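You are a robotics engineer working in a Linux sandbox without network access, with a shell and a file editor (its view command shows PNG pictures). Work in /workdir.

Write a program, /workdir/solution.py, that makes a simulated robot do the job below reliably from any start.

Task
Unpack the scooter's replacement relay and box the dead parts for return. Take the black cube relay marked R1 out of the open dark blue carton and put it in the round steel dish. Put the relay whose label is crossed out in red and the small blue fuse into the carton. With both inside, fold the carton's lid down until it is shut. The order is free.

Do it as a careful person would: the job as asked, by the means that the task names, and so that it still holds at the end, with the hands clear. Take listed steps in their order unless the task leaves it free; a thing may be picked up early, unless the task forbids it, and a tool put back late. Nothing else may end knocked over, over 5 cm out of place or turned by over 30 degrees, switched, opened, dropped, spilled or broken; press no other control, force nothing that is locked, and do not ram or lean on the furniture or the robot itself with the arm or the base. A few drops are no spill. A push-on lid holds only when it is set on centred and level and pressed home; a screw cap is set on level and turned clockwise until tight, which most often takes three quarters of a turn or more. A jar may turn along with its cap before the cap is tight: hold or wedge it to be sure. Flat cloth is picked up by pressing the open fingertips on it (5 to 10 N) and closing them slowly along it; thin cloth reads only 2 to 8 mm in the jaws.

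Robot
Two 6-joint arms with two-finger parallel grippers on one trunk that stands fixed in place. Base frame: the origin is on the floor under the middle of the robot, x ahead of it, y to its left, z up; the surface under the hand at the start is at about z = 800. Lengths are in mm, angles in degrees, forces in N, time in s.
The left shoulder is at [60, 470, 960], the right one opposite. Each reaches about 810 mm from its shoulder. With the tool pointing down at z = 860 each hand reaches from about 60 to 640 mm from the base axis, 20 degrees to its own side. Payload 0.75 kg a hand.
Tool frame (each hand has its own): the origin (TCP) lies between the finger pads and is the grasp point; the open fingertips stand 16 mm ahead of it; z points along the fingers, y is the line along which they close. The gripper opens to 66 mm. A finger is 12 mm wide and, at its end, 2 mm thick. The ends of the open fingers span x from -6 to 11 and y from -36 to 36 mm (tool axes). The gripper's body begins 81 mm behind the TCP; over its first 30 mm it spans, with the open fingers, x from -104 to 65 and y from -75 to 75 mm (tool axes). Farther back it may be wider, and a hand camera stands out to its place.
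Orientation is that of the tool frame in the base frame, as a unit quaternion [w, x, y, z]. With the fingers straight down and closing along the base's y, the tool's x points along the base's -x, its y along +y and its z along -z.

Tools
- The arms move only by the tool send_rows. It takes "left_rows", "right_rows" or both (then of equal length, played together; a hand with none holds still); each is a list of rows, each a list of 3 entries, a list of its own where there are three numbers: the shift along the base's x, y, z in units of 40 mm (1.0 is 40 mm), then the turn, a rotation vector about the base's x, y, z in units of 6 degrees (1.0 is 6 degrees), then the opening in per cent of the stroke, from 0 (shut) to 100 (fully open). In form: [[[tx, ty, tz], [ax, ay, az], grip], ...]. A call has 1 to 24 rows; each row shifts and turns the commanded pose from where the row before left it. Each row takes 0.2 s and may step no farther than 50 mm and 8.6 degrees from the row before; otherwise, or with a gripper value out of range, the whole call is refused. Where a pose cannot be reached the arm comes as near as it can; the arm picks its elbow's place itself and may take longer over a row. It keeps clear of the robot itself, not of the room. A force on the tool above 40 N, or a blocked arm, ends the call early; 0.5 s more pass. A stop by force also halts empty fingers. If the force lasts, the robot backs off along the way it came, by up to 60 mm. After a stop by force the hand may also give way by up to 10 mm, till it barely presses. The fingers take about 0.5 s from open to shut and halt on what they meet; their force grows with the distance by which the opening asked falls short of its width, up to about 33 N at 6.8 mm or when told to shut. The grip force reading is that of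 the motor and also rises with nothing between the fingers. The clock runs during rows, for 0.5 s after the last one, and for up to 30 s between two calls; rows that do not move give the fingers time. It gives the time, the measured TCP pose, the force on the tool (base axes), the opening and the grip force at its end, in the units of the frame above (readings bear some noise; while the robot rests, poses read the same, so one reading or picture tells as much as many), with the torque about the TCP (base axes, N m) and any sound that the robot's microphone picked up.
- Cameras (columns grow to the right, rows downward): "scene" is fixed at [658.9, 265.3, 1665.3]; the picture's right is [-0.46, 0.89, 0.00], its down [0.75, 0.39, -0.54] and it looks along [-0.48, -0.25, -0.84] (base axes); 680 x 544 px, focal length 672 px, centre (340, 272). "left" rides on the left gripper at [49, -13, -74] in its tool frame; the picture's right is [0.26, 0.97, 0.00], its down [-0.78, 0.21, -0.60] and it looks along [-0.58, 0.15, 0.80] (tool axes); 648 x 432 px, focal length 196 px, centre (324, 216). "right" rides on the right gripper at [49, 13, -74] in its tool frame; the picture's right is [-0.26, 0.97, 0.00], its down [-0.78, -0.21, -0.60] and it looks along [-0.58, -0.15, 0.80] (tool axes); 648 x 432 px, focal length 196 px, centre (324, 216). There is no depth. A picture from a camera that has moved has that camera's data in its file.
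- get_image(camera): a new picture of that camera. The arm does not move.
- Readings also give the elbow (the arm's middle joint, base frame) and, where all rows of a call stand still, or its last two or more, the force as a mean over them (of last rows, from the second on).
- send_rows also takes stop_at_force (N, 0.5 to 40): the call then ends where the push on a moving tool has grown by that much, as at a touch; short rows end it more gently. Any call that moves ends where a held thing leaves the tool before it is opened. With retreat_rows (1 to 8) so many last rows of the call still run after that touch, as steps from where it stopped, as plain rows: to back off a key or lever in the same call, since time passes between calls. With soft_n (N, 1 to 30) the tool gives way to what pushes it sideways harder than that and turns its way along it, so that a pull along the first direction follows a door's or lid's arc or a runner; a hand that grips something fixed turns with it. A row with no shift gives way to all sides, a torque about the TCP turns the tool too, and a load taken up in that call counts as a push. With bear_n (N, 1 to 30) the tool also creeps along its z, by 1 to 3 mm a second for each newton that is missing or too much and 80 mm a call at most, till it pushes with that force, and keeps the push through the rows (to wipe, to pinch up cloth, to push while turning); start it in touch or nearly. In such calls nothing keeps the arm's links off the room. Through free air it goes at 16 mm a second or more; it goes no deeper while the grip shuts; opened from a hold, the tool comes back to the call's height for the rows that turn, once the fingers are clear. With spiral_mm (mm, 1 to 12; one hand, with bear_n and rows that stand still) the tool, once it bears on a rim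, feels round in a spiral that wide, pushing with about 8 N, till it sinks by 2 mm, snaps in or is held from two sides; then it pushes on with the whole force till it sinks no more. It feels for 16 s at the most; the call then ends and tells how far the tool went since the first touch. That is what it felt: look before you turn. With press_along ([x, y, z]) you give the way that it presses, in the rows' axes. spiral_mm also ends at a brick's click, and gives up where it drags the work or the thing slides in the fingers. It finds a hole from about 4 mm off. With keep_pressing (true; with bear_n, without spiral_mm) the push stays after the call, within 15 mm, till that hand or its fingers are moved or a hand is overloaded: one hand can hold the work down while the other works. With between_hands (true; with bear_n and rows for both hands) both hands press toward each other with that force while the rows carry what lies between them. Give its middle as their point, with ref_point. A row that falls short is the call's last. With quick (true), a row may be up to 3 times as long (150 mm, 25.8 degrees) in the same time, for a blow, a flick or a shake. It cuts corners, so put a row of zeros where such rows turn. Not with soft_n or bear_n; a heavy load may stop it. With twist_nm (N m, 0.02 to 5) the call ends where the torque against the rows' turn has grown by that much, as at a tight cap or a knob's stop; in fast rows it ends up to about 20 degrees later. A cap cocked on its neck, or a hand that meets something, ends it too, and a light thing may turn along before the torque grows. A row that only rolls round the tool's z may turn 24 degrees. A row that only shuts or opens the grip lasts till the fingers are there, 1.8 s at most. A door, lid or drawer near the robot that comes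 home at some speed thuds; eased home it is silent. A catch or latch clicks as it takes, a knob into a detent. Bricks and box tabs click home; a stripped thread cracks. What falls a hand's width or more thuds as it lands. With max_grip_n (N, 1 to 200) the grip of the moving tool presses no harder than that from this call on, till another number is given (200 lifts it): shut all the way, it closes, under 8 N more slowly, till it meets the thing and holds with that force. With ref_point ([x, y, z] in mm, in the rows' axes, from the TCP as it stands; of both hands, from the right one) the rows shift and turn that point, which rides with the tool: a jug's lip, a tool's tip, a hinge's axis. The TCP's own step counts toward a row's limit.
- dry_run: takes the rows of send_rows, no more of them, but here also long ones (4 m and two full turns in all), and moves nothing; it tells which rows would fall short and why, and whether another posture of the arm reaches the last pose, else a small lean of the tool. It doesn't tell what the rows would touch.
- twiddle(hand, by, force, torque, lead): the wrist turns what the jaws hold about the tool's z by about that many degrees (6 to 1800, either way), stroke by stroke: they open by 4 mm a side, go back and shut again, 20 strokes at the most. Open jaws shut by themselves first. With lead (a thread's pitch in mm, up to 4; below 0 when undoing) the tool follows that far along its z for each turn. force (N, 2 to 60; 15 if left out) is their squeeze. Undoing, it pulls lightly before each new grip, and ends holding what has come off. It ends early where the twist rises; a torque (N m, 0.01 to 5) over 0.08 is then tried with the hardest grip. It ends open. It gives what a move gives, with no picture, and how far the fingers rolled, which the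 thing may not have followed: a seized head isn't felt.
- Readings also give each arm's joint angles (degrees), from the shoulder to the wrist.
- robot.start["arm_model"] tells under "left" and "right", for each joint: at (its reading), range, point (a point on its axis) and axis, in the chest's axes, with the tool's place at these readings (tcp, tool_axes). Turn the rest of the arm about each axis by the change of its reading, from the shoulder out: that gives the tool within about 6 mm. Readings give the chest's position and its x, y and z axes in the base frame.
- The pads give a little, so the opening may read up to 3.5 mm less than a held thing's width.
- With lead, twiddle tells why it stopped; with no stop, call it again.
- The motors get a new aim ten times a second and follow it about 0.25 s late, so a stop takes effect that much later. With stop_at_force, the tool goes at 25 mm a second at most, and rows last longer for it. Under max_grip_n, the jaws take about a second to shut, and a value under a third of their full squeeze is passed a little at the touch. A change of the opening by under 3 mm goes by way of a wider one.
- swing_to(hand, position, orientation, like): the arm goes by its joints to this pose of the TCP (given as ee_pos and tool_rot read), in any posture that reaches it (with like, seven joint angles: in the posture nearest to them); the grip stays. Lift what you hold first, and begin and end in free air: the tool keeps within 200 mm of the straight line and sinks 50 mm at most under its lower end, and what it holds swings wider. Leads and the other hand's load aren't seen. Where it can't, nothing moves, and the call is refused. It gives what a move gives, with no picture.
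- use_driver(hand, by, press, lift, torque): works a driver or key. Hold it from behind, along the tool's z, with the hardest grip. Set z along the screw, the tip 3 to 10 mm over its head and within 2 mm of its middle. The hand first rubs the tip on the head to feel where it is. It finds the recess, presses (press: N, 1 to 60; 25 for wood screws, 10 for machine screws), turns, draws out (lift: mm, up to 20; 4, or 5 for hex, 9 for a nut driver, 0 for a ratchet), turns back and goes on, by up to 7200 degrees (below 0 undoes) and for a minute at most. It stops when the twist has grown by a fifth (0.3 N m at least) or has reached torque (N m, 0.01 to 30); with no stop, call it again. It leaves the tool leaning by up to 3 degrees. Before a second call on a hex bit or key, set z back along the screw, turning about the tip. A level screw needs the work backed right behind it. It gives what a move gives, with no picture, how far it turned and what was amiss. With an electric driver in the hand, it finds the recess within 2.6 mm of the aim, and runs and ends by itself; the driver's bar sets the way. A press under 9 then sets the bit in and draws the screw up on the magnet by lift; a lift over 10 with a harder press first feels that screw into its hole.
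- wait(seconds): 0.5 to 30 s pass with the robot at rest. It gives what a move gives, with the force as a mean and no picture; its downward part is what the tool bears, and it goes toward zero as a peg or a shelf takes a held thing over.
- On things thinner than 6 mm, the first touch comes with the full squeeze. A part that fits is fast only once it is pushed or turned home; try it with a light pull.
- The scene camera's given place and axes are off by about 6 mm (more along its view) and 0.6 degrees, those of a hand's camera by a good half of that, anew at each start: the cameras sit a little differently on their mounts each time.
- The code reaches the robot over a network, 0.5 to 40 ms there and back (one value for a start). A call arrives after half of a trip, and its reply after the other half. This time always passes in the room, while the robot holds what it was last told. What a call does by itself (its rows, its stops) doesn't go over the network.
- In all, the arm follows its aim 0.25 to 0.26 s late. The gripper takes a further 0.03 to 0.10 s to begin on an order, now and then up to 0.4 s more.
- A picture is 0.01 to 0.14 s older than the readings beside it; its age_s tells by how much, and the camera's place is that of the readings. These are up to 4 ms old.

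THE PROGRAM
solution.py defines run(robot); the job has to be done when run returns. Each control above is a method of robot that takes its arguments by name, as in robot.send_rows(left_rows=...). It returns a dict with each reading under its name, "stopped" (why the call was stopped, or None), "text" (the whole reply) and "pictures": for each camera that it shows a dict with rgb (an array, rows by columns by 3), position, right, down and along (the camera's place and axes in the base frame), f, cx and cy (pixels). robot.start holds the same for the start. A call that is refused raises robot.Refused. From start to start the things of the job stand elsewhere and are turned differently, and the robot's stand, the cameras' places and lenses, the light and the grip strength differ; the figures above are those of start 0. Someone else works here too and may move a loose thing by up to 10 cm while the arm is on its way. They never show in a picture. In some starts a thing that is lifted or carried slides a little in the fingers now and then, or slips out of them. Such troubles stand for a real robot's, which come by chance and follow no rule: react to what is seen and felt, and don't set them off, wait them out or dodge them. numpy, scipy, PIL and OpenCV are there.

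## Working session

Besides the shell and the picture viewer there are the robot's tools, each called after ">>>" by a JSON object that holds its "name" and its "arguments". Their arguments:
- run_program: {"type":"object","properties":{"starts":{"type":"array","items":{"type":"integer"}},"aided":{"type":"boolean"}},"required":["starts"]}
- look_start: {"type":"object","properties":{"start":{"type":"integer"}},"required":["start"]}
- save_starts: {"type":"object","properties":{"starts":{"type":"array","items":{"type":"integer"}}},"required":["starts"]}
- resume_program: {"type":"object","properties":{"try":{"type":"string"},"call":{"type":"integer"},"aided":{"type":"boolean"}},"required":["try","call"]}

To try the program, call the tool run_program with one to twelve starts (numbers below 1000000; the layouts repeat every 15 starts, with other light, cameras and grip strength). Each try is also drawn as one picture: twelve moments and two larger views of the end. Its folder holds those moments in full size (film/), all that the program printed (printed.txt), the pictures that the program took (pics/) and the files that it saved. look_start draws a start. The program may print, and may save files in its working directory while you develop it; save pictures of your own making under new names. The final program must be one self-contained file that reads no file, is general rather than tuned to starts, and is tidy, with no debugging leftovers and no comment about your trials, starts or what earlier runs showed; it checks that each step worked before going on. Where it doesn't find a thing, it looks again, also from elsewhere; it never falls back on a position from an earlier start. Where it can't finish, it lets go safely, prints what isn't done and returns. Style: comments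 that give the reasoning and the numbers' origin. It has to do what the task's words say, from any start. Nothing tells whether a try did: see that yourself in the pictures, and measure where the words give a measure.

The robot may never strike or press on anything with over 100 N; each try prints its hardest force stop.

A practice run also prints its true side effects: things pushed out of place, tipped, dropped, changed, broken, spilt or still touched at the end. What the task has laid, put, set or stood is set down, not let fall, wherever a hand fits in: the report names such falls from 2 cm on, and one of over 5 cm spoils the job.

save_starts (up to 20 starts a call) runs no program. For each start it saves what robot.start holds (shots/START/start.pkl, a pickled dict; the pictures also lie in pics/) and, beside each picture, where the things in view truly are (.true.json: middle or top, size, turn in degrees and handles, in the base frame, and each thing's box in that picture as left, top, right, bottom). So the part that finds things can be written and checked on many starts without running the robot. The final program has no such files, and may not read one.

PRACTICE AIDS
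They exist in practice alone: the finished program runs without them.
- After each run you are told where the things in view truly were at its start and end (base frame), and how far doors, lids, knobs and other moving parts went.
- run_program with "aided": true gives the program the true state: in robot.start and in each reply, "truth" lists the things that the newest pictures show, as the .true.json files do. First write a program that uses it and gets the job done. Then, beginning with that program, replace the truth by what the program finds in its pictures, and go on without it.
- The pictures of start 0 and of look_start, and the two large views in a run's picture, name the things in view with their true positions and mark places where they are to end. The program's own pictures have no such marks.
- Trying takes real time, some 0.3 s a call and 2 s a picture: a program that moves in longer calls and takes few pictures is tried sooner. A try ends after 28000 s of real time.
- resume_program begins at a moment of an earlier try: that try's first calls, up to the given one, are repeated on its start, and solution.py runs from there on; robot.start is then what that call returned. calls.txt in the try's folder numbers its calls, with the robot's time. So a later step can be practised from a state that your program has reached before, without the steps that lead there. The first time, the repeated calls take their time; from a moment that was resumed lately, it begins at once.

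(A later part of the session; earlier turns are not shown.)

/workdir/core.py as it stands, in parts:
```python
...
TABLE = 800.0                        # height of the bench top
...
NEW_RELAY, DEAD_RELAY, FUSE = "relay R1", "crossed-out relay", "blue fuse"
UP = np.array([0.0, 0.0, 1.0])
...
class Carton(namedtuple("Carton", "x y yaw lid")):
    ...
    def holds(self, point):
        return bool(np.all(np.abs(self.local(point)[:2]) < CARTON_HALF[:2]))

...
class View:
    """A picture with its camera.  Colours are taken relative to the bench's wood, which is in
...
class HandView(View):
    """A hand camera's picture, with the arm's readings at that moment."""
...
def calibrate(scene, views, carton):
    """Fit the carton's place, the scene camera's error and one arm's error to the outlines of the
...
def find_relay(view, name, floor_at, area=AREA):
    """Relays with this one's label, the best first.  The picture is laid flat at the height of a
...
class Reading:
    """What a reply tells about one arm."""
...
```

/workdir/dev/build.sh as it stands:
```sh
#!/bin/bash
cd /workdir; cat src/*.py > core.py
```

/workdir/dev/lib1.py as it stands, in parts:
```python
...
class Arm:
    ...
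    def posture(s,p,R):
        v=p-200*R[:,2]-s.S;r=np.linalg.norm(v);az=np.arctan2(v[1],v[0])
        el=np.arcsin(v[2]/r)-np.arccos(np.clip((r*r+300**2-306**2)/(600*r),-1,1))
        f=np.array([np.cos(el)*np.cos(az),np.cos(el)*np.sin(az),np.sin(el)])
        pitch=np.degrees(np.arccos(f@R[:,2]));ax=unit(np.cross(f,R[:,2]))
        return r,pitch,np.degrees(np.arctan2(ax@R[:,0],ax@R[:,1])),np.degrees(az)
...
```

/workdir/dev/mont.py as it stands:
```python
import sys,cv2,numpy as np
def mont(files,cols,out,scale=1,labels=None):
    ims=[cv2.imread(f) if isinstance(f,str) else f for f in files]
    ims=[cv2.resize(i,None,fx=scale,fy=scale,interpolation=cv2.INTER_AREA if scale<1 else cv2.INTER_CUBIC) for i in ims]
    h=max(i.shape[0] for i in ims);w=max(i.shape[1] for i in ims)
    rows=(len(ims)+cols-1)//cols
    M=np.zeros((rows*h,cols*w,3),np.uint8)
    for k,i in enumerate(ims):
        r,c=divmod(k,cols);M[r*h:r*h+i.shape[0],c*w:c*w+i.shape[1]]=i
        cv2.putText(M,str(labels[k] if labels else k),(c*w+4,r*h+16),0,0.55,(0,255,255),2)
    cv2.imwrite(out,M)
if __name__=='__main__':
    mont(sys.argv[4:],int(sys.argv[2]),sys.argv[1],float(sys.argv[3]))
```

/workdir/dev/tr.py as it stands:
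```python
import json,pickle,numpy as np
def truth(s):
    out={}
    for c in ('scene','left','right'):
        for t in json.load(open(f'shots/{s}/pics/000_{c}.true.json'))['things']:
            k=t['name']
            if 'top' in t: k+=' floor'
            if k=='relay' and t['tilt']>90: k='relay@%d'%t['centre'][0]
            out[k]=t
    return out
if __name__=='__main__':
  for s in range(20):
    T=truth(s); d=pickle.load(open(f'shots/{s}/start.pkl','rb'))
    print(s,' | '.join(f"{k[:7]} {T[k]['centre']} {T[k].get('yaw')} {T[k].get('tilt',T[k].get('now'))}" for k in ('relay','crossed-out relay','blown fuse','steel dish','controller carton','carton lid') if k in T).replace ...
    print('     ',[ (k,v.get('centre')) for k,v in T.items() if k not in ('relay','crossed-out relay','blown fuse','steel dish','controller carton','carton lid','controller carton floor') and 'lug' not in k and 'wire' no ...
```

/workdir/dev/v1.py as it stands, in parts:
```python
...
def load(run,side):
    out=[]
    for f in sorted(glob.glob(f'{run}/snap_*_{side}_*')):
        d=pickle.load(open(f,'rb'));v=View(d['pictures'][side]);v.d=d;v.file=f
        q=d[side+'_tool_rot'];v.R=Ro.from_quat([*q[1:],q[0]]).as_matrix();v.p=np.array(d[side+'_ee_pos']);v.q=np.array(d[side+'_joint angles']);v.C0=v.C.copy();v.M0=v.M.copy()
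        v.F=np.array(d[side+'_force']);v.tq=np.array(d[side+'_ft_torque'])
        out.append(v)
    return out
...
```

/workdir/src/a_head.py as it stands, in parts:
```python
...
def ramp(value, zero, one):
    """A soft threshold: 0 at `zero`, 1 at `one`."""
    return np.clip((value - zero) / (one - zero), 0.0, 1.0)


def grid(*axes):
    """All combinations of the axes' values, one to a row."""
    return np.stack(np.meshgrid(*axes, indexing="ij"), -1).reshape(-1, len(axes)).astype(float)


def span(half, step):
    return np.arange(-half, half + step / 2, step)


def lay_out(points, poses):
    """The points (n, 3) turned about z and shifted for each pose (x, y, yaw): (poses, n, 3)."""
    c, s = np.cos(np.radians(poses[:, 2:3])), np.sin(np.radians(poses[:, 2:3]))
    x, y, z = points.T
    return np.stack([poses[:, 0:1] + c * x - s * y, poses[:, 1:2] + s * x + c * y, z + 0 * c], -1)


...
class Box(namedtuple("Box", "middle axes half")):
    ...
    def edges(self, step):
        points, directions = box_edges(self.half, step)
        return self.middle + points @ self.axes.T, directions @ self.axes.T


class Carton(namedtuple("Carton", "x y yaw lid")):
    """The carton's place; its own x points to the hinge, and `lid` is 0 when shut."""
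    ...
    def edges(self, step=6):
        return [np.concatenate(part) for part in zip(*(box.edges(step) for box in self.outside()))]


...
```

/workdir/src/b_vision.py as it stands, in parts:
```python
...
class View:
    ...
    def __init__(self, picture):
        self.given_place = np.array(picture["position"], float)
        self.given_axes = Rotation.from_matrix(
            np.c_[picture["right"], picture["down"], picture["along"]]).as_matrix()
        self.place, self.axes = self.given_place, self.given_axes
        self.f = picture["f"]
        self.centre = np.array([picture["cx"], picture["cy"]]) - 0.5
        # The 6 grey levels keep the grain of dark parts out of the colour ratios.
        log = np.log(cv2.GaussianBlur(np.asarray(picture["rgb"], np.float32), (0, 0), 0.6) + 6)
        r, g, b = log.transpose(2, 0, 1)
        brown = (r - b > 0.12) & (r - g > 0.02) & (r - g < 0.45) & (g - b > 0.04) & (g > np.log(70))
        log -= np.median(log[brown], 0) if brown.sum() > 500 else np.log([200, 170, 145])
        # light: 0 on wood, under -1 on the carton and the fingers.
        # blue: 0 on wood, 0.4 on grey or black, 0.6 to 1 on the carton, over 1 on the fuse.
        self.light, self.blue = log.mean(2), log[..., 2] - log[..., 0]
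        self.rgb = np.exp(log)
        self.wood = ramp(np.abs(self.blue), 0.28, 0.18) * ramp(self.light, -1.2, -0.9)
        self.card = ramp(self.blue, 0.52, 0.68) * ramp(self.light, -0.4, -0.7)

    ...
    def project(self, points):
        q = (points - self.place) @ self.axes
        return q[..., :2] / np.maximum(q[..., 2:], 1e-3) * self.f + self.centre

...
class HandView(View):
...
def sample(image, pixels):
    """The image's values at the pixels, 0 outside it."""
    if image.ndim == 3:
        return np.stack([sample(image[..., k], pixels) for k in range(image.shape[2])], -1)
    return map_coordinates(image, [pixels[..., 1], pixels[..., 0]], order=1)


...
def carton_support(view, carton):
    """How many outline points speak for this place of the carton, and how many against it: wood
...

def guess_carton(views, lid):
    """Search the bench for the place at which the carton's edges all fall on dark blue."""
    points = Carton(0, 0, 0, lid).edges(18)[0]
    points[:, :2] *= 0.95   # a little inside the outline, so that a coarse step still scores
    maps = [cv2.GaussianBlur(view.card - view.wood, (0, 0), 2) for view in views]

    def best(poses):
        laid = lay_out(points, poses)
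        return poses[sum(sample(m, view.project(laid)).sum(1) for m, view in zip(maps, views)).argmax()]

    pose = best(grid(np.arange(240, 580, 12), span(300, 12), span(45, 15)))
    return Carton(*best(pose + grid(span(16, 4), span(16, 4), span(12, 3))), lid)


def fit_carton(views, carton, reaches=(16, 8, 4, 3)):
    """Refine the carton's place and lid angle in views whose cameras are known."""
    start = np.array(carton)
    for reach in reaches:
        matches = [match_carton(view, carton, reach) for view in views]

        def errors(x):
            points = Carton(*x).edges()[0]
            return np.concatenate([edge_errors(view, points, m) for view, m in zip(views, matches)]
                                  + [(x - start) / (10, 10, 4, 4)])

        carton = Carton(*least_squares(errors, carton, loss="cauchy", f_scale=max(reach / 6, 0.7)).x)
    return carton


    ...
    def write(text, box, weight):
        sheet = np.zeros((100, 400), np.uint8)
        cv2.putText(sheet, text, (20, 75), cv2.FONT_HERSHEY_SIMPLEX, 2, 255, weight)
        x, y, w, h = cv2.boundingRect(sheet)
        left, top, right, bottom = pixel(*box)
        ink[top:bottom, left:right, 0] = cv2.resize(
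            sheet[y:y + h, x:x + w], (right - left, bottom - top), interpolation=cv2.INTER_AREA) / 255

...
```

View /workdir/start0/pics/000_scene.png

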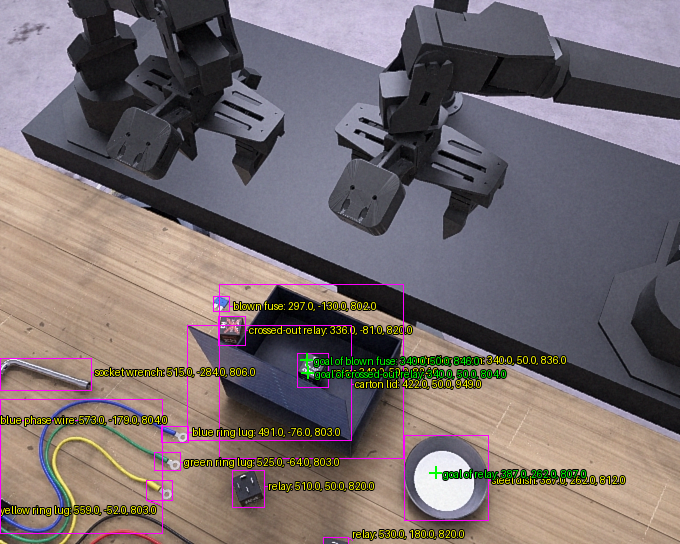

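```bash
cd /workdir && ls runs/005_start0 && python dev/mont.py dev/m1.png 3 1 $(ls runs/005_start0/pics/*.png | grep -v 000_ | head -9) && python -c "
import sys;sys.path.insert(0,'dev')
from tr import *
for k,v in truth(0).items(): print(k,v)"
```

```text
calls.txt
film
film.png
pics
printed.txt
snap_000_left_.pkl
snap_001_left_.pkl
snap_002_left_.pkl
snap_003_left_.pkl
snap_004_left_.pkl
snap_005_left_.pkl
snap_006_left_.pkl
snap_007_left_.pkl
snap_008_left_.pkl
snap_009_left_.pkl
snap_010_left_.pkl
snap_011_left_.pkl
snap_012_left_.pkl
snap_013_left_.pkl
snap_014_right_.pkl
snap_015_right_.pkl
snap_016_right_.pkl
snap_017_right_.pkl
snap_018_right_.pkl
snap_019_right_.pkl
snap_020_right_.pkl
snap_021_right_.pkl
snap_022_right_.pkl
snap_023_right_.pkl
snap_024_right_.pkl
snap_025_right_.pkl
snap_026_right_.pkl
snap_027_right_.pkl
solution.py
start.pkl
relay {'name': 'relay', 'centre': [340.0, 50.0, 824.0], 'size': [29.0, 31.0, 40.0], 'yaw': -90.0, 'tilt': 0, 'foot_top_z': [804.0, 843.0], 'box': [408, 98, 433, 126]}
steel dish {'name': 'steel dish', 'centre': [387.0, 262.0, 812.0], 'size': [104.0, 101.0, 23.0], 'yaw': -74.0, 'tilt': 0, 'foot_top_z': [800.0, 823.0], 'box': [522, 62, 612, 139]}
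crossed-out relay {'name': 'crossed-out relay', 'centre': [336.0, -81.0, 820.0], 'size': [29.0, 31.0, 40.0], 'yaw': 23.0, 'tilt': 0, 'foot_top_z': [800.0, 839.0], 'box': [328, 116, 352, 144]}
controller carton floor {'name': 'controller carton', 'top': [340.0, 50.0, 804.0], 'size': [184.0, 144.0], 'yaw': -90.0}
blown fuse {'name': 'blown fuse', 'centre': [297.0, -130.0, 802.0], 'size': [19.0, 5.0, 19.0], 'yaw': -90.0, 'tilt': 87, 'foot_top_z': [799.0, 805.0], 'box': [302, 105, 315, 119]}
controller carton {'name': 'controller carton', 'centre': [340.0, 50.0, 836.0], 'size': [190.0, 150.0, 73.0], 'yaw': -90.0, 'tilt': 0, 'foot_top_z': [800.0, 873.0], 'box': [353, 23, 522, 177]}
carton lid {'name': 'carton lid', 'centre': [422.0, 50.0, 949.0], 'handles': [[428.0, 50.0, 1023.0]], 'moves': 'turns', 'axis': [0.0, 1.0, 0.0], 'pivot': [415.0, 50.0, 874.0], 'now': 95.0, 'shut_open': [0.0, 170.0], 'box': [370, 173, 497, 245]}
blue ring lug {'name': 'blue ring lug', 'centre': [491.0, -76.0, 803.0], 'size': [36.0, 12.0, 6.0], 'yaw': -85.0, 'tilt': 0, 'foot_top_z': [800.0, 806.0], 'box': [350, 192, 365, 200]}
green ring lug {'name': 'green ring lug', 'centre': [525.0, -64.0, 803.0], 'size': [36.0, 12.0, 6.0], 'yaw': -89.0, 'tilt': 0, 'foot_top_z': [800.0, 806.0], 'box': [357, 203, 372, 210]}
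relay@510 {'name': 'relay', 'centre': [510.0, 50.0, 820.0], 'size': [29.0, 31.0, 40.0], 'yaw': -40.0, 'tilt': 180, 'foot_top_z': [800.0, 839.0]}
relay@530 {'name': 'relay', 'centre': [530.0, 180.0, 820.0], 'size': [29.0, 31.0, 40.0], 'yaw': -76.0, 'tilt': 180, 'foot_top_z': [800.0, 839.0]}
yellow ring lug {'name': 'yellow ring lug', 'centre': [559.0, -52.0, 803.0], 'size': [36.0, 12.0, 6.0], 'yaw': -93.0, 'tilt': 0, 'foot_top_z': [800.0, 806.0], 'box': [364, 214, 379, 220]}
blue phase wire {'name': 'blue phase wire', 'centre': [573.0, -179.0, 804.0], 'corners': [[669.0, -153.0, 807.0], [493.0, -95.0, 803.0], [504.0, -203.0, 802.0], [674.0, -201.0, 816.0]], 'top_z': 816.0, 'box': [300, 198, 350, 260]}
socket wrench {'name': 'socket wrench', 'centre': [515.0, -284.0, 806.0], 'size': [136.0, 49.0, 14.0], 'yaw': -81.0, 'tilt': 4, 'foot_top_z': [797.0, 815.0], 'box': [258, 205, 301, 234]}
```

View /workdir/dev/m1.png

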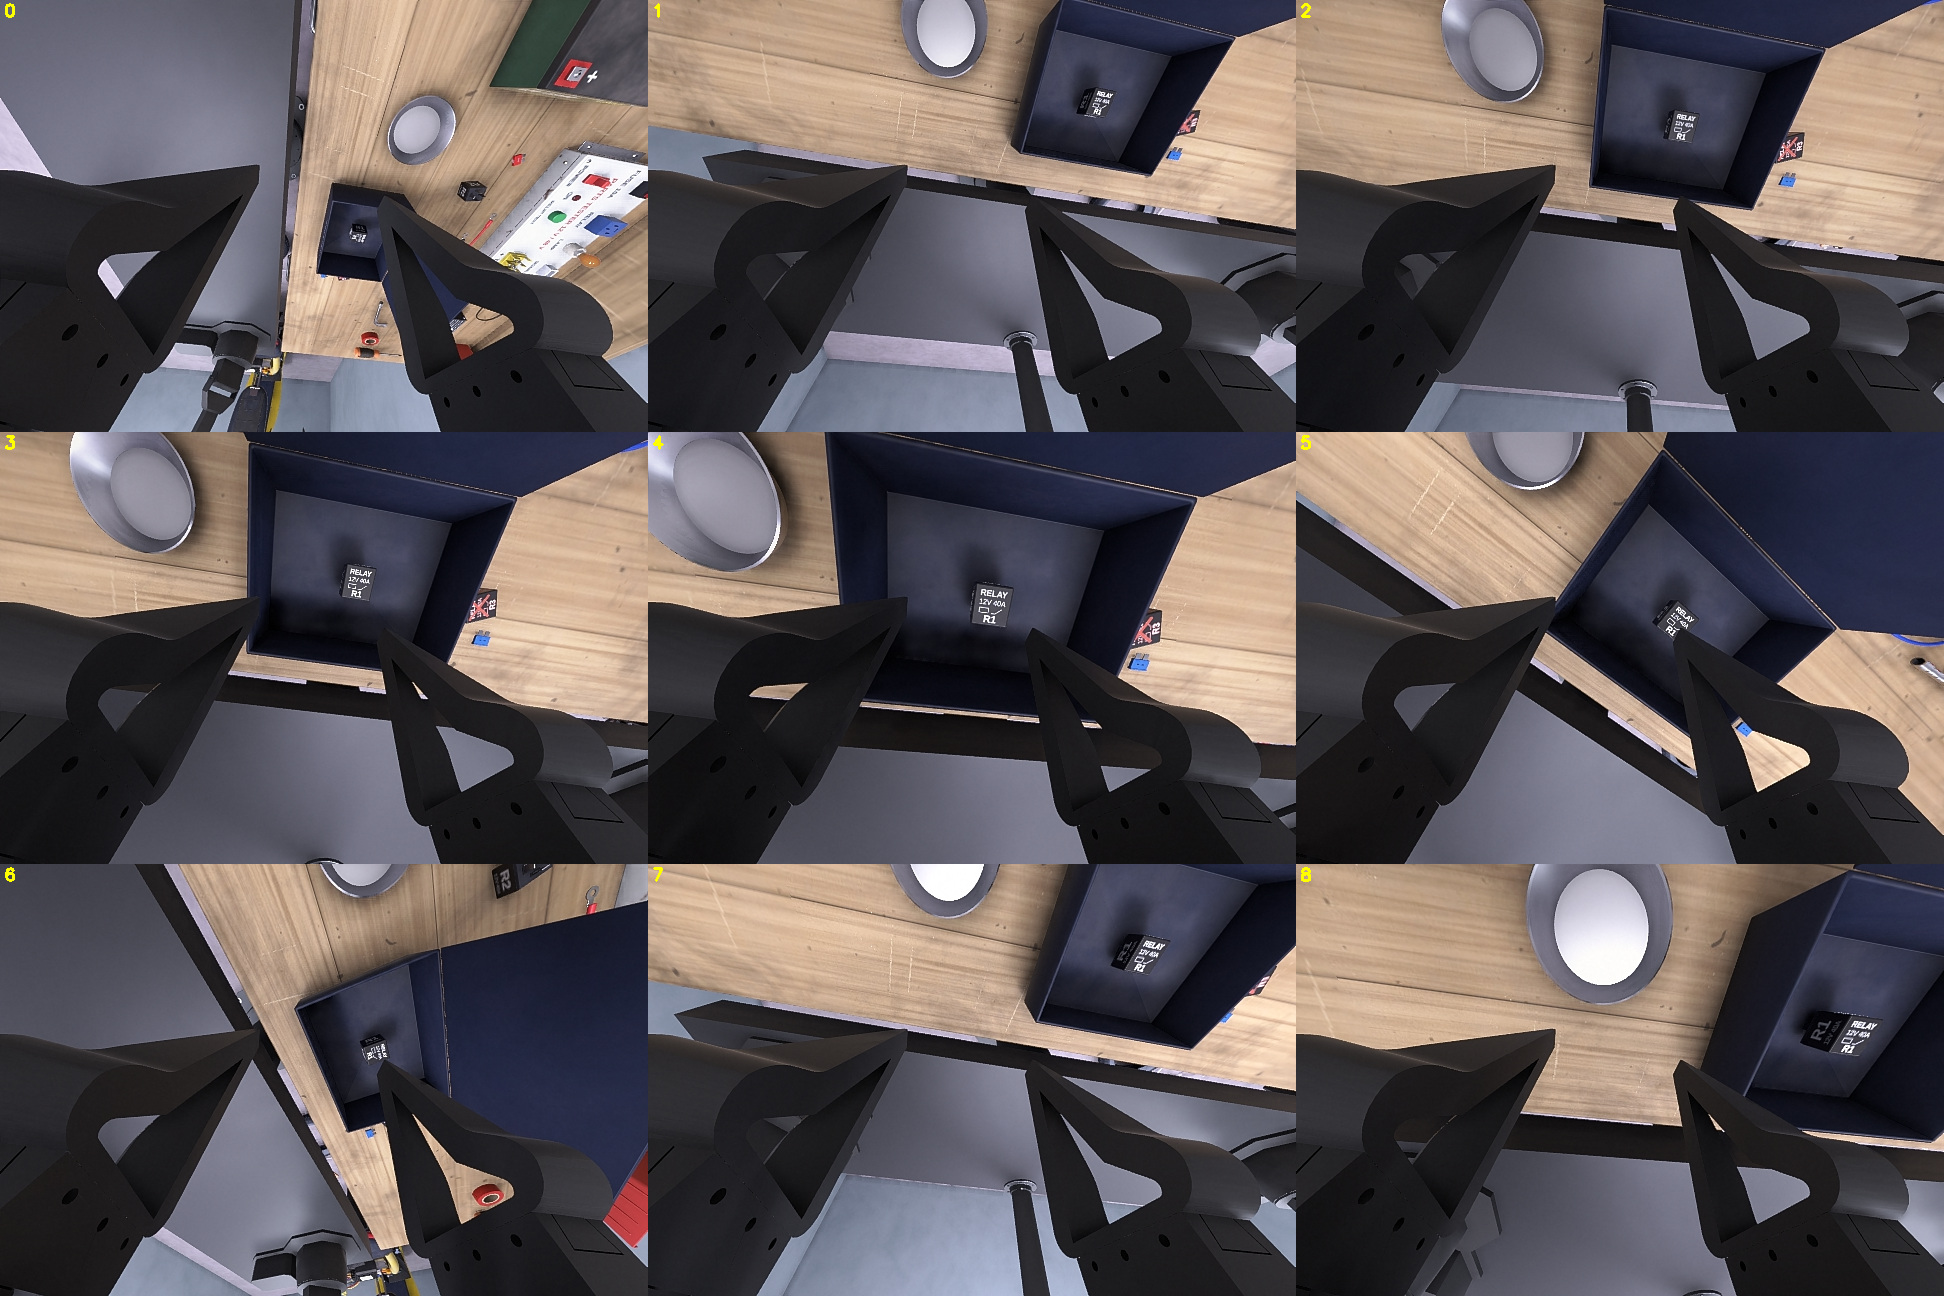

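```bash
cd /workdir && python - <<'E'
import re
p='src/b_vision.py';s=open(p).read()
s=s.replace("""        self.wood = ramp(np.abs(self.blue), 0.28, 0.18) * ramp(self.light, -1.2, -0.9)
""","""        self.wood = (ramp(np.abs(self.blue), 0.28, 0.18) * ramp(self.light, -1.2, -0.9)
                     * ramp(np.abs(log[..., 0] - log[..., 1]), 0.14, 0.08))
""")
old=s[s.index("def guess_carton"):s.index("def fit_carton")]
new='''def guess_carton(views, lid):
    """Search the bench for the place at which the carton's edges all fall on dark blue.  Of the
    best few, the one wins whose outline is best borne out."""
    points = Carton(0, 0, 0, lid).edges(18)[0]
    points[:, :2] *= 0.95   # a little inside the outline, so that a coarse step still scores
    maps = [cv2.GaussianBlur(view.card - view.wood, (0, 0), 2) for view in views]

    def ranked(poses):
        laid = lay_out(points, poses)
        return poses[np.argsort(-sum(sample(m, view.project(laid)).sum(1) for m, view in zip(maps, views)))]

    poses, guesses = ranked(grid(np.arange(240, 580, 12), span(300, 12), span(40, 10))), []
    for _ in range(4):
        guesses.append(Carton(*ranked(poses[0] + grid(span(12, 4), span(12, 4), span(6, 3)))[0], lid))
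        poses = poses[np.linalg.norm(poses - poses[0], axis=1) > 25]
    merit = lambda view, guess: np.subtract(*carton_support(view, fit_carton([view], guess, (16, 6))))
    return max(guesses, key=lambda guess: sum(merit(view, guess) for view in views))


'''
s=s.replace(old,new)
open(p,'w').write(s)
E
dev/build.sh; OMP_NUM_THREADS=1 timeout 550 python dev/t_shots.py 0 16
```

```text
 0 guess[ 8. 34.  0.] cal[0.8 6.5 1.  0.8] [(47, 2), (124, 0)]
      dish ((2.0), np.float32(0.97)) fuse [*f0.73] R3 [*u0.79] [*l0.45] R1 [*u0.82] [u0.63] [*l0.61]
      dish ((4.0), np.float32(1.0)) fuse [*f0.79] R3 [*u0.68] [l0.63] [*l0.55] R1 [*u0.87] [l0.76] [l0.71] 8s
 1 guess[8. 4. 0.] cal[ 0.6  0.1 -0.2  1.2] [(76, 2), (108, 0)]
      dish ((2.0), np.float32(0.97)) fuse [*f0.52] R3 [*u0.83] [l0.65] [l0.54] R1 [*u0.80] [l0.72] [u0.67]
      dish ((3.0), np.float32(0.94)) fuse [*f0.76] R3 [*u0.80] [l0.64] [l0.56] R1 [*u0.90] [*l0.76] [l0.74] 8s
 2 guess[  8. -12.   4.] cal[0.  7.4 0.5 1.9] [(49, 2), (110, 0)]
      dish ((4.0), np.float32(1.0)) fuse [*f0.76] R3 [*u0.85] [l0.42] [l0.42] R1 [*u0.79] [u0.68] [*l0.56]
      dish ((1.0), np.float32(1.0)) fuse [*f0.85] R3 [*u0.86] [*l0.67] [l0.61] R1 [*u0.92] [*l0.76] [l0.74] 7s
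 3 guess[ 0. -4.  0.] cal[-2.5  2.4  0.4  1.9] [(60, 3), (123, 2)]
      dish ((1.0), np.float32(0.86)) fuse [*f0.80] R3 [*u0.89] [l0.63] [l0.57] R1 [*u0.79] [l0.64] [*l0.62]
      dish ((2.0), np.float32(1.0)) fuse [*f0.80] R3 [*u0.86] [l0.82] [l0.66] R1 [*u0.90] [l0.79] [*l0.77] 7s
 4 guess[  8. -24.   4.] cal[-1.8  2.2  0.2  0.3] [(49, 2), (113, 0)]
      dish ((3.0), np.float32(1.0)) fuse [*f0.81] R3 [*u0.82] [*l0.48] [l0.42] R1 [u0.67] [*u0.64] [*l0.55]
      dish ((2.0), np.float32(1.0)) fuse [*f0.85] R3 [l0.87] [*u0.86] [l0.71] R1 [*u0.91] [l0.76] [l0.73] 7s
 5 guess[-2. 12.  4.] cal[-6.8  2.6  0.4  0.6] [(49, 2), (162, 0)]
      dish ((3.0), np.float32(1.0)) fuse [*f0.79] R3 [*u0.80] [l0.44] [l0.44] R1 [u0.70] [*l0.53] [l0.48]
      dish ((3.0), np.float32(0.95)) fuse [*f0.77] R3 [l0.60] [l0.60] [l0.58] R1 [*u0.87] [l0.74] [l0.73] 7s
 6 guess[ 32.  40. -37.] cal[-0.9  6.4 -0.4  0.7] [(156, 0), (117, 0)]
      dish ((4.0), np.float32(0.81)) fuse [*f0.84] R3 [l0.90] [*u0.87] [l0.44] R1 [*u0.87] [l0.80] [l0.43]
      dish ((1.0), np.float32(0.99)) fuse [*f0.79] R3 [l0.88] [*u0.87] [l0.64] R1 [*u0.91] [l0.77] [*l0.75] 9s
 7 guess[12. -2. -3.] cal[ 3.4  0.6 -0.6  0.4] [(164, 0), (111, 0)]
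      dish ((3.0), np.float32(0.73)) fuse [*f0.81] R3 [*u0.78] [l0.67] [l0.64] R1 [*u0.88] [l0.86] [l0.78]
      dish ((3.0), np.float32(1.0)) fuse [*f0.85] R3 [*u0.80] [l0.54] [l0.46] R1 [*u0.88] [*l0.78] [l0.76] 8s
 8 guess[-6. 10. -3.] cal[-5.7  8.3  0.6  1.9] [(63, 15), (156, 0)]
      dish ((3.0), np.float32(0.99)) fuse [*f0.47] R3 [*u0.85] [l0.53] [l0.38] R1 [*u0.91] [u0.75] [l0.64]
      dish ((3.0), np.float32(1.0)) fuse [*f0.75] R3 [*u0.81] [l0.60] [l0.52] R1 [*u0.90] [*l0.78] [l0.77] 7s
 9 guess[ -8. -16.  -3.] cal[-9.7  3.4 -0.   3.4] [(57, 6), (117, 6)]
      dish ((1.0), np.float32(0.9)) fuse [*f0.85] R3 [*u0.87] [l0.64] [l0.53] R1 [*u0.83] [l0.73] [l0.69]
      dish ((5.0), np.float32(1.0)) fuse [*f0.87] R3 [*u0.84] [l0.62] [l0.54] R1 [*u0.91] [l0.75] [*l0.71] 7s
10 guess[16. -2.  0.] cal[3.8 1.1 0.  0.1] [(68, 2), (121, 0)]
      dish ((1.0), np.float32(0.58)) fuse [*f0.92] R3 [*u0.85] [l0.65] [*l0.36] R1 [l0.86] [l0.76] [*u0.74]
      dish ((3.0), np.float32(1.0)) fuse [*f0.71] R3 [l0.60] [l0.59] [l0.55] R1 [*u0.90] [*l0.78] [*l0.73] 7s
11 guess[ 2. -2. -4.] cal[ 3.3  3.2 -0.6  0.5] [(122, 0), (152, 0)]
      dish ((1.0), np.float32(0.94)) fuse [*f0.86] R3 [*u0.83] [l0.67] [*l0.32] R1 [l0.89] [*u0.87] [u0.73]
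      dish ((1.0), np.float32(0.75)) fuse [*f0.77] R3 [l0.83] [*u0.81] [l0.51] R1 [*u0.86] [l0.78] [l0.75] 7s
12 guess[20. 16.  3.] cal[1.4 0.5 0.5 0.1] [(57, 2), (115, 0)]
      dish ((1.0), np.float32(0.7)) fuse [*f0.85] [f0.54] [f0.47] R3 [*u0.83] [l0.63] [l0.34] R1 [l0.74] [l0.74] [u0.70]
      dish ((5.0), np.float32(1.0)) fuse [*f0.61] R3 [l0.63] [l0.59] [l0.56] R1 [*u0.92] [*l0.77] [l0.77] 8s
13 guess[ 6. -8. -3.] cal[-1.3  8.6  0.2  2.2] [(57, 0), (155, 0)]
      dish ((1.0), np.float32(0.85)) fuse [*f0.63] R3 [*u0.79] [l0.60] [*l0.59] R1 [l0.76] [*l0.73] [l0.72]
      dish ((2.0), np.float32(1.0)) fuse [*f0.79] R3 [*u0.85] [l0.68] [l0.68] R1 [*u0.89] [*l0.75] [*l0.69] 8s
14 guess[10.  8.  0.] cal[-0.8  3.9 -0.2  0.1] [(54, 4), (147, 0)]
      dish ((2.0), np.float32(0.96)) fuse [*f0.80] R3 [*u0.82] [l0.65] [l0.50] R1 [*u0.80] [l0.53] [*l0.51]
      dish ((2.0), np.float32(1.0)) fuse [*f0.81] R3 [l0.70] [l0.53] [u0.46] R1 [l0.77] [*l0.76] [*l0.69] 8s
15 guess[-4. 26.  0.] cal[-4.6  2.4 -0.   0.9] [(49, 3), (126, 2)]
      dish ((1.0), np.float32(0.7)) fuse [*f0.81] R3 [*u0.87] [l0.48] [*l0.43] R1 [*u0.81] [u0.68] [*l0.59]
      dish ((1.0), np.float32(1.0)) fuse [*f0.77] R3 [l0.69] [l0.56] [*u0.51] R1 [*u0.89] [*l0.73] [*l0.60] 8s
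```

```bash
cd /workdir && cat > dev/t_crops.py <<'E'
import sys,time;sys.path.insert(0,'/workdir');sys.path.insert(0,'/workdir/dev')
from core import *
import pickle
from tr import truth
from mont import mont
def one(s):
    d=pickle.load(open(f'shots/{s}/start.pkl','rb'));T=truth(s)
    sc=View(d['pictures']['scene']);H=[HandView(d['pictures'][k],Reading(d,k,d['arm_model'][k])) for k in('left','right')]
    tc=T['controller carton']['centre']
    c,se,er=calibrate(sc,H[:1],Carton(*tc[:2],0,95))
    off=np.array(c[:2])-tc[:2]
    fl=lambda p:TABLE+4*c.holds(p)
    out=[]
    for v,k in ((sc,'scene'),(H[0],'left')):
        for n,tn in ((DEAD_RELAY,'crossed-out relay'),(NEW_RELAY,'relay')):
            for t in find_relay(v,n,fl)[:3]:
                ok=np.linalg.norm(t.foot[:2]-off-T[tn]['centre'][:2])<8 and t.posture=='upright'
                if t.score<0.7 and not ok: continue
                u=v.project(t.foot+UP*t.height);im=cv2.getRectSubPix(np.ascontiguousarray(d['pictures'][k]['rgb'][...,::-1]),(48,48),tuple(map(float,u)))
                out.append((cv2.resize(im,None,fx=3,fy=3,interpolation=cv2.INTER_CUBIC),f"{s}{k[0]}{'*' if ok else ''}{'D' if n==DEAD_RELAY else 'N'}{t.posture[0]}{t.score:.2f}"))
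    return out
if __name__=='__main__':
    from multiprocessing import Pool
    L=sum(Pool(2).map(one,eval(sys.argv[1])),[])
    mont([a for a,b in L],12,'dev/m1.png',1,[b for a,b in L])
E
OMP_NUM_THREADS=1 python dev/t_crops.py "[1,4,6,7,10,11,12,13]"
```

```text
(no output)
```

View /workdir/dev/m1.png

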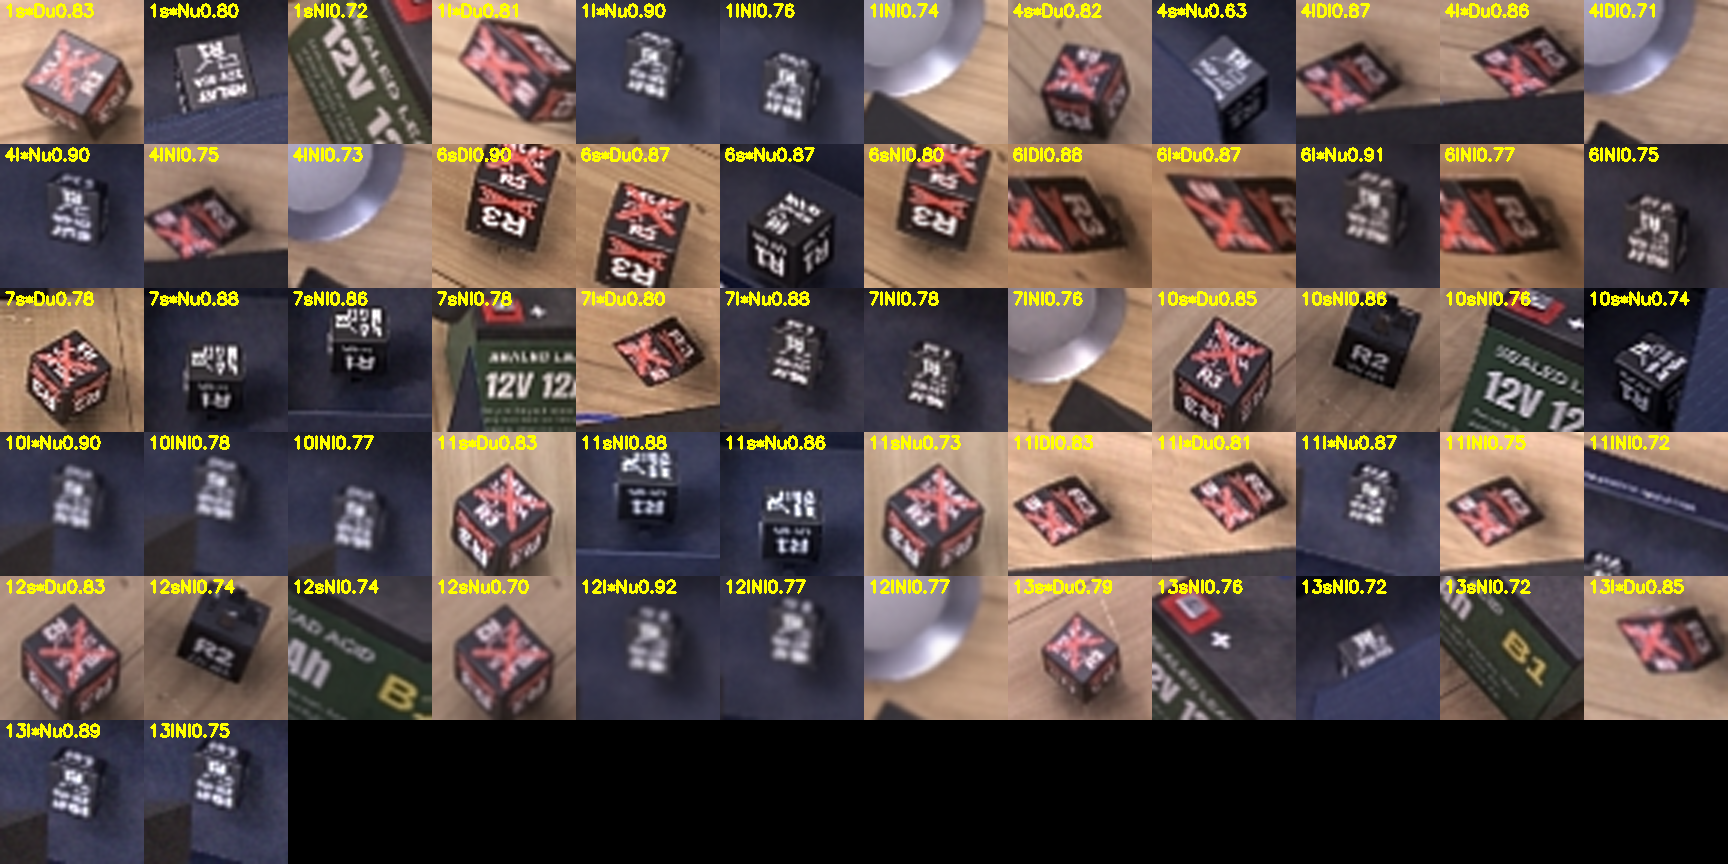

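```bash
cd /workdir && cut -c1-150 runs/008_start9/log.txt | head -48; python dev/tr.py | grep -v '^   ' | head -15 | cut -c1-260; python -c "
import pickle;d=pickle.load(open('shots/0/start.pkl','rb'));print(d['arm_model']['left']);print(d['arm_model']['right']['range']);print([k for k in d])"
```

```text
away t3.0 p[ 251.7 -298.4 1082. ] e[1.7 1.6 2. ] F[9.1, 8.6, 8.3] w66.1 g0.1 j[41.0, -17.9, 0.0, 104.5, 1.0, 95.4, -48.9] [416.   95.3 -48.9  41. ]  
turn t5.9 p[ 230.   249.1 1081.5] e[ 0.  -0.9  1.5] F[6.0, -9.8, 6.7] w66.1 g0.0 j[51.7, -14.1, 0.0, 101.1, 1.0, 94.6, -38.1] [429.   94.6  38.1 -51.7
turn t8.8 p[296.1 204.6 904.8] e[-3.9  4.6  4.8] F[-2.2, 2.0, 3.8] w32.9 g0.1 j[47.5, 7.1, 0.0, 111.9, 1.6, 61.9, -133.1] [386.5  61.8 133.2 -47.5]  
low t10.4 p[303.  199.6 847.1] e[ 3.  -0.4  2.1] F[1.4, -2.8, 5.9] w32.9 g0.1 j[47.4, 14.5, 0.0, 114.5, 1.6, 51.7, -133.8] [376.1  51.7 133.8 -47.4]  
step t11.1 p[303.1 199.7 842.9] e F[1.4, -2.4, 6.5] w32.9 g0.1 j[47.4, 15.0, 0.0, 114.8, 1.6, 50.9, -133.8] [375.2  50.9 133.8 -47.4]  
step t11.9 p[303.3 199.5 839.5] e F[1.6, -0.9, 6.3] w32.9 g0.1 j[47.4, 15.5, 0.0, 114.8, 1.6, 50.4, -133.8] [374.7  50.4 133.8 -47.4]  
step t12.6 p[302.9 198.1 835.1] e F[2.3, -3.0, 5.6] w32.9 g0.0 j[47.4, 16.1, 0.0, 115.0, 2.0, 49.4, -134.0] [373.9  49.4 134.  -47.4]  
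step t13.4 p[302.6 198.6 831.2] e F[1.8, -3.2, 5.6] w32.9 g0.0 j[47.4, 16.4, 0.0, 115.4, 2.1, 48.7, -134.1] [372.6  48.7 134.1 -47.4]  
step t14.1 p[302.  199.1 828.7] e F[1.4, -2.3, 5.4] w32.9 g0.0 j[47.4, 16.7, 0.0, 115.6, 2.1, 48.2, -134.2] [371.4  48.2 134.1 -47.4]  
step t14.8 p[301.7 199.5 825.8] e F[2.1, -2.6, 5.6] w32.9 g0.1 j[47.4, 16.9, 0.0, 115.9, 2.1, 47.6, -134.2] [370.4  47.7 134.2 -47.4]  
step t15.6 p[301.4 200.  822. ] e F[1.5, -2.3, 6.5] w32.9 g0.1 j[47.4, 17.4, 0.0, 116.2, 2.1, 46.9, -134.2] [369.2  46.9 134.2 -47.3]  
step t16.3 p[301.8 199.6 817.8] e F[1.5, -2.1, 5.2] w32.9 g0.0 j[47.4, 18.0, 0.0, 116.2, 2.1, 46.2, -134.3] [369.1  46.3 134.3 -47.3]  
step t17.1 p[301.9 199.5 816.9] e F[-3.5, 3.6, 10.9] w32.5 g0.0 j[47.4, 18.2, 0.0, 116.2, 2.2, 46.0, -134.4] [369.1  46.1 134.4 -47.3]  
step t17.8 p[302.1 199.2 816.7] e F[-4.8, 5.8, 17.7] w32.2 g0.1 j[47.3, 18.2, 0.0, 116.2, 2.2, 45.9, -134.5] [368.8  45.9 134.5 -47.4]  
step t18.5 p[302.3 198.8 816.5] e F[-4.5, 4.5, 27.5] w31.5 g0.0 j[47.3, 18.2, 0.0, 116.3, 2.2, 45.7, -134.8] [368.4  45.6 134.7 -47.3]  
step t19.3 p[302.5 198.4 816.4] e F[-7.1, 8.6, 37.9] w30.8 g0.1 j[47.3, 18.2, 0.0, 116.3, 2.3, 45.6, -134.9] [368.5  45.5 134.9 -47.3]  
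up t20.0 p[302.5 198.5 816.4] e F[-8.2, 11.3, 29.1] w30.8 g0.0 j[47.3, 18.2, 0.0, 116.3, 2.3, 45.6, -134.9] [368.4  45.5 134.9 -47.3]  
up t20.8 p[302.3 198.8 816.5] e F[-7.0, 8.6, 21.3] w31.5 g0.2 j[47.3, 18.2, 0.0, 116.3, 2.3, 45.7, -134.9] [368.4  45.6 134.8 -47.3]  
up t21.5 p[302.2 199.1 816.6] e F[-6.1, 6.2, 15.1] w32.2 g0.2 j[47.3, 18.2, 0.0, 116.3, 2.3, 45.8, -134.9] [368.7  45.8 134.8 -47.3]  
up t22.2 p[302.  199.5 816.8] e F[-3.5, 4.8, 4.1] w32.9 g0.0 j[47.3, 18.1, 0.0, 116.3, 2.3, 45.9, -134.7] [368.8  46.  134.6 -47.3]  
up t23.0 p[301.6 199.9 816.9] e F[0.0, 1.2, 0.7] w33.2 g0.3 j[47.3, 18.1, 0.0, 116.3, 2.2, 46.2, -134.4] [368.8  46.2 134.4 -47.3]  
up t23.9 p[297.7 203.2 858.2] e[ -2.3   3.2 -11.8] F[-0.5, 1.1, -8.2] w32.9 g0.1 j[47.3, 13.2, 0.0, 113.9, 2.1, 55.5, -134.0] [379.   55.5 133.9 -47.3
low t24.8 p[303.2 197.1 848.5] e[ 3.2 -2.9 13.5] F[-3.4, 3.5, 3.8] w32.9 g0.1 j[47.3, 14.7, 0.0, 113.8, 2.1, 52.4, -134.0] [379.4  52.5 134.  -47.4]  
stop4 t26.1 p[303.3 197.1 844.5] e F[0.2, 1.0, -3.2] w32.9 g0.0 j[47.4, 15.3, 0.0, 113.8, 2.0, 52.0, -133.8] [379.1  52.  133.7 -47.4] stopped in row 
still t27.2 p[303.2 197.2 844.5] e F[3.5, -1.5, -2.3] w32.9 g0.1 j[47.4, 15.3, 0.0, 113.8, 2.0, 52.0, -133.8] [379.   52.  133.7 -47.4]  
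still t28.3 p[303.1 197.2 844.5] e F[2.5, -2.4, -2.7] w32.9 g0.0 j[47.4, 15.3, 0.0, 113.8, 2.0, 52.1, -133.8] [378.9  52.  133.7 -47.4]  
up30 t29.5 p[299.4 199.8 868.1] e F[0.2, 1.9, -9.3] w32.9 g0.1 j[47.6, 12.6, 0.0, 112.4, 1.9, 57.4, -133.4] [384.9  57.4 133.3 -47.6]  
dn21 t30.7 p[303.6 195.6 862.8] e F[1.7, -1.3, 5.9] w32.9 g0.1 j[47.6, 13.0, 0.0, 113.0, 1.9, 54.3, -133.5] [382.1  54.3 133.4 -47.6]  
bear2 t33.2 p[303.4 195.4 853.7] e F[0.7, 0.0, 6.1] w32.9 g0.0 j[47.6, 14.2, 0.0, 113.3, 1.9, 53.1, -133.7] [381.2  53.2 133.6 -47.6]  
still t34.4 p[303.3 195.4 853.5] e F[1.6, -0.5, 5.8] w32.9 g0.2 j[47.6, 14.2, 0.0, 113.4, 1.9, 53.1, -133.7] [381.1  53.2 133.6 -47.7]  
up30 t35.5 p[298.7 200.  867.7] e F[0.2, 1.3, -9.6] w32.9 g0.1 j[47.6, 12.7, 0.0, 112.3, 1.9, 57.6, -133.7] [385.   57.6 133.6 -47.7]  
up t37.5 p[ 306.4  192.9 1061.4] e[ 6.4 -7.1  1.4] F[-0.8, -0.6, -7.7] w0.0 g25.6 j[47.4, 3.7, 0.0, 85.3, 1.7, 93.4, -133.1] [484.   93.4 132.9 -47.4]
beside t39.2 p[ 455.2  198.4 1056.1] e[-4.8  3.4  6.1] F[-13.4, 6.5, -5.2] w0.0 g25.7 j[25.3, 14.9, 0.0, 74.7, 22.9, 79.1, -156.0] [515.3  79.2 156.  
beside t40.1 p[ 466.1  167.5 1013.9] e[1.1 2.5 3.9] F[-11.3, 6.6, -2.2] w0.0 g26.1 j[28.1, 20.5, 0.0, 74.4, 23.2, 73.7, -156.1] [516.4  73.8 156.  -28
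beside t40.9 p[ 465.7  164.2 1009. ] e[ 0.7 -0.8 -1. ] F[-11.9, 8.1, -2.0] w0.0 g26.3 j[28.6, 21.1, 0.0, 74.4, 22.8, 73.2, -156.1] [516.5  73.4 156.  
behind t42.2 p[ 464.9   64.1 1007.3] e[-0.1 -0.9 -2.7] F[-17.3, 13.5, -5.6] w0.0 g26.0 j[38.5, 33.7, 0.0, 54.1, 19.6, 76.4, -143.6] [564.2  76.6 143.6
   lid [(95.0, [415.0, 0.0, 874.0])]
th90 t44.0 p[430.1  70.2 998.5] e[  5.1  -1.6 -16. ] F[18.0, -15.1, 4.5] w0.0 g25.3 j[40.5, 27.7, 0.0, 65.5, 19.5, 72.7, -143.0] [539.4  72.8 143.  -4
   lid [(86.6, [415.0, 0.0, 874.0])]
th80 t45.4 p[ 402.    65.4 1014.7] e[-1.1 -0.7  1.8] F[16.3, -14.4, 4.4] w0.0 g25.6 j[43.9, 23.5, 0.0, 68.7, 16.6, 72.5, -139.2] [531.1  72.4 139.1 -4
   lid [(78.9, [415.0, 0.0, 874.0])]
th70 t46.6 p[ 383.4   58.9 1010. ] e[ 1.8 -1.4  2.5] F[12.9, -13.5, 1.4] w0.0 g26.1 j[46.9, 22.9, 0.0, 69.9, 13.6, 72.8, -135.3] [528.4  72.9 135.3 -4
   lid [(72.0, [415.0, 0.0, 874.0])]
th55 t48.2 p[349.9  52.8 993. ] e[-1.6  1.1  0.2] F[14.3, -16.1, 4.0] w0.0 g26.1 j[51.5, 22.1, 0.0, 73.6, 10.0, 72.7, -130.7] [518.2  72.6 130.6 -51.5
   lid [(56.3, [415.0, 0.0, 874.0])]
th40 t49.8 p[324.7  44.6 981.6] e[-1.   1.5 10.6] F[7.9, -8.1, 4.9] w0.0 g26.1 j[55.7, 22.0, 0.0, 75.4, 6.2, 72.4, -125.9] [513.5  72.4 125.9 -55.7]  
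   lid [(44.5, [415.0, 0.0, 874.0])]
th25 t51.6 p[304.8  35.4 949.2] e[-1.1  1.   5.5] F[-2.2, 3.3, 1.8] w0.0 g26.2 j[59.2, 25.1, 0.0, 76.4, 3.6, 71.8, -121.8] [510.9  71.9 121.7 -59.2]  
0 relay [340, 50, 824] -90 0 | crossed [336, -81, 820] 23 0 | blown f [297, -130, 802] -90 87 | steel d [387, 262, 812] -74 0 | control [340, 50, 836] -90 0 | carton  [422, 50, 949] None 95
1 relay [340, 0, 824] -90 0 | crossed [296, -262, 820] 140 0 | blown f [297, -180, 802] -90 87 | steel d [339, 273, 812] 136 0 | control [340, 0, 836] -90 0 | carton  [422, 0, 949] None 95
2 relay [340, 0, 824] -90 0 | crossed [379, -224, 820] -45 0 | blown f [297, -180, 802] -90 87 | steel d [307, 317, 812] -2 0 | control [340, 0, 836] -90 0 | carton  [422, 0, 949] None 95
3 relay [340, 0, 824] -90 0 | crossed [385, -231, 820] 105 0 | blown f [297, -180, 802] -90 87 | steel d [275, 257, 812] -133 0 | control [340, 0, 836] -90 0 | carton  [422, 0, 949] None 95
4 relay [340, 0, 824] -90 0 | crossed [441, -225, 820] -58 0 | blown f [297, -180, 802] -90 87 | steel d [347, 261, 812] -44 0 | control [340, 0, 836] -90 0 | carton  [422, 0, 949] None 95
5 relay [390, 0, 824] -90 0 | crossed [446, -219, 820] 90 0 | blown f [347, -180, 802] -90 87 | steel d [367, 301, 812] 82 0 | control [390, 0, 836] -90 0 | carton  [472, 0, 949] None 95
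6 relay [340, 0, 824] -90 0 | crossed [361, -284, 820] -76 0 | blown f [297, -180, 802] -90 87 | steel d [411, 191, 812] 99 0 | control [340, 0, 836] -90 0 | carton  [422, 0, 949] None 95
7 relay [340, 50, 824] -90 0 | crossed [417, -114, 820] 125 0 | blown f [297, -130, 802] -90 87 | steel d [347, 288, 812] 73 0 | control [340, 50, 836] -90 0 | carton  [422, 50, 949] None 95
8 relay [390, 50, 824] -90 0 | crossed [446, -279, 820] -101 0 | blown f [347, -130, 802] -90 87 | steel d [357, 339, 812] 21 0 | control [390, 50, 836] -90 0 | carton  [472, 50, 949] None 95
9 relay [340, 0, 824] -90 0 | crossed [355, -253, 820] -12 0 | blown f [297, -180, 802] -90 87 | steel d [362, 307, 812] -2 0 | control [340, 0, 836] -90 0 | carton  [422, 0, 949] None 95
10 relay [340, 50, 824] -90 0 | crossed [448, -182, 820] 10 0 | blown f [297, -130, 802] -90 87 | steel d [298, 302, 812] 126 0 | control [340, 50, 836] -90 0 | carton  [422, 50, 949] None 95
11 relay [390, 50, 824] -90 0 | crossed [430, -209, 820] -51 0 | blown f [347, -130, 802] -90 87 | steel d [388, 290, 812] -88 0 | control [390, 50, 836] -90 0 | carton  [472, 50, 949] None 95
12 relay [340, 0, 824] -90 0 | crossed [445, -176, 820] -93 0 | blown f [297, -180, 802] -90 87 | steel d [336, 223, 812] 6 0 | control [340, 0, 836] -90 0 | carton  [422, 0, 949] None 95
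13 relay [390, 0, 824] -90 0 | crossed [425, -198, 820] 110 0 | blown f [347, -180, 802] -90 87 | steel d [364, 204, 812] 17 0 | control [390, 0, 836] -90 0 | carton  [472, 0, 949] None 95
14 relay [390, 0, 824] -90 0 | crossed [509, -223, 820] -39 0 | blown f [347, -180, 802] -90 87 | steel d [403, 170, 812] 13 0 | control [390, 0, 836] -90 0 | carton  [472, 0, 949] None 95
{'at': [59.53, 8.54, 0.01, 65.78, 0.0, 106.34, 59.43], 'range': [[-175.0, 175.0], [-104.0, 70.0], [0.0, 0.0], [2.0, 178.0], [-175.0, 175.0], [-105.0, 126.0], [-175.0, 175.0]], 'point': [[60.0, 470.0, -48.0], [60.0, 470.0, 0.0], [60.0, 470.0, 0.0], [112.5, 380.9, 287.8], [210.1, 214.9, 341.9], [258.9, 131.9, 368.9], [258.3, 133.0, 264.2]], 'axis': [[0.0, 0.0, -1.0], [0.8619, 0.5072, 0.0], [0.0, 0.0, 0.0], [0.8619, 0.5072, 0.0], [-0.4883, 0.8298, -0.2703], [0.8619, 0.5071, 0.0], [0.0059, -0.0099, 0.9999]], 'slides': [False, False, False, False, False, False, False], 'tcp': [257.8, 133.9, 169.2], 'tool_axes': [[-1.0, 0.0009, 0.0051], [0.0009, 1.0, 0.0099], [-0.0051, 0.0099, -0.9999]]}
[[-175.0, 175.0], [-104.0, 70.0], [0.0, 0.0], [2.0, 178.0], [-175.0, 175.0], [-105.0, 126.0], [-175.0, 175.0]]
['stopped', 'text', 't', 'left_ee_pos', 'left_tool_rot', 'left_force', 'left_ft_torque', 'left_gripper_width', 'left_grip_force', 'left_joint angles', 'left_elbow', 'right_ee_pos', 'right_tool_rot', 'right_force', 'right_ft_torque', 'right_gripper_width', 'right_grip_force', 'right_joint angles', 'right_elbow', 'chest position', 'chest axes', 'pictures', 'arm_model']
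```

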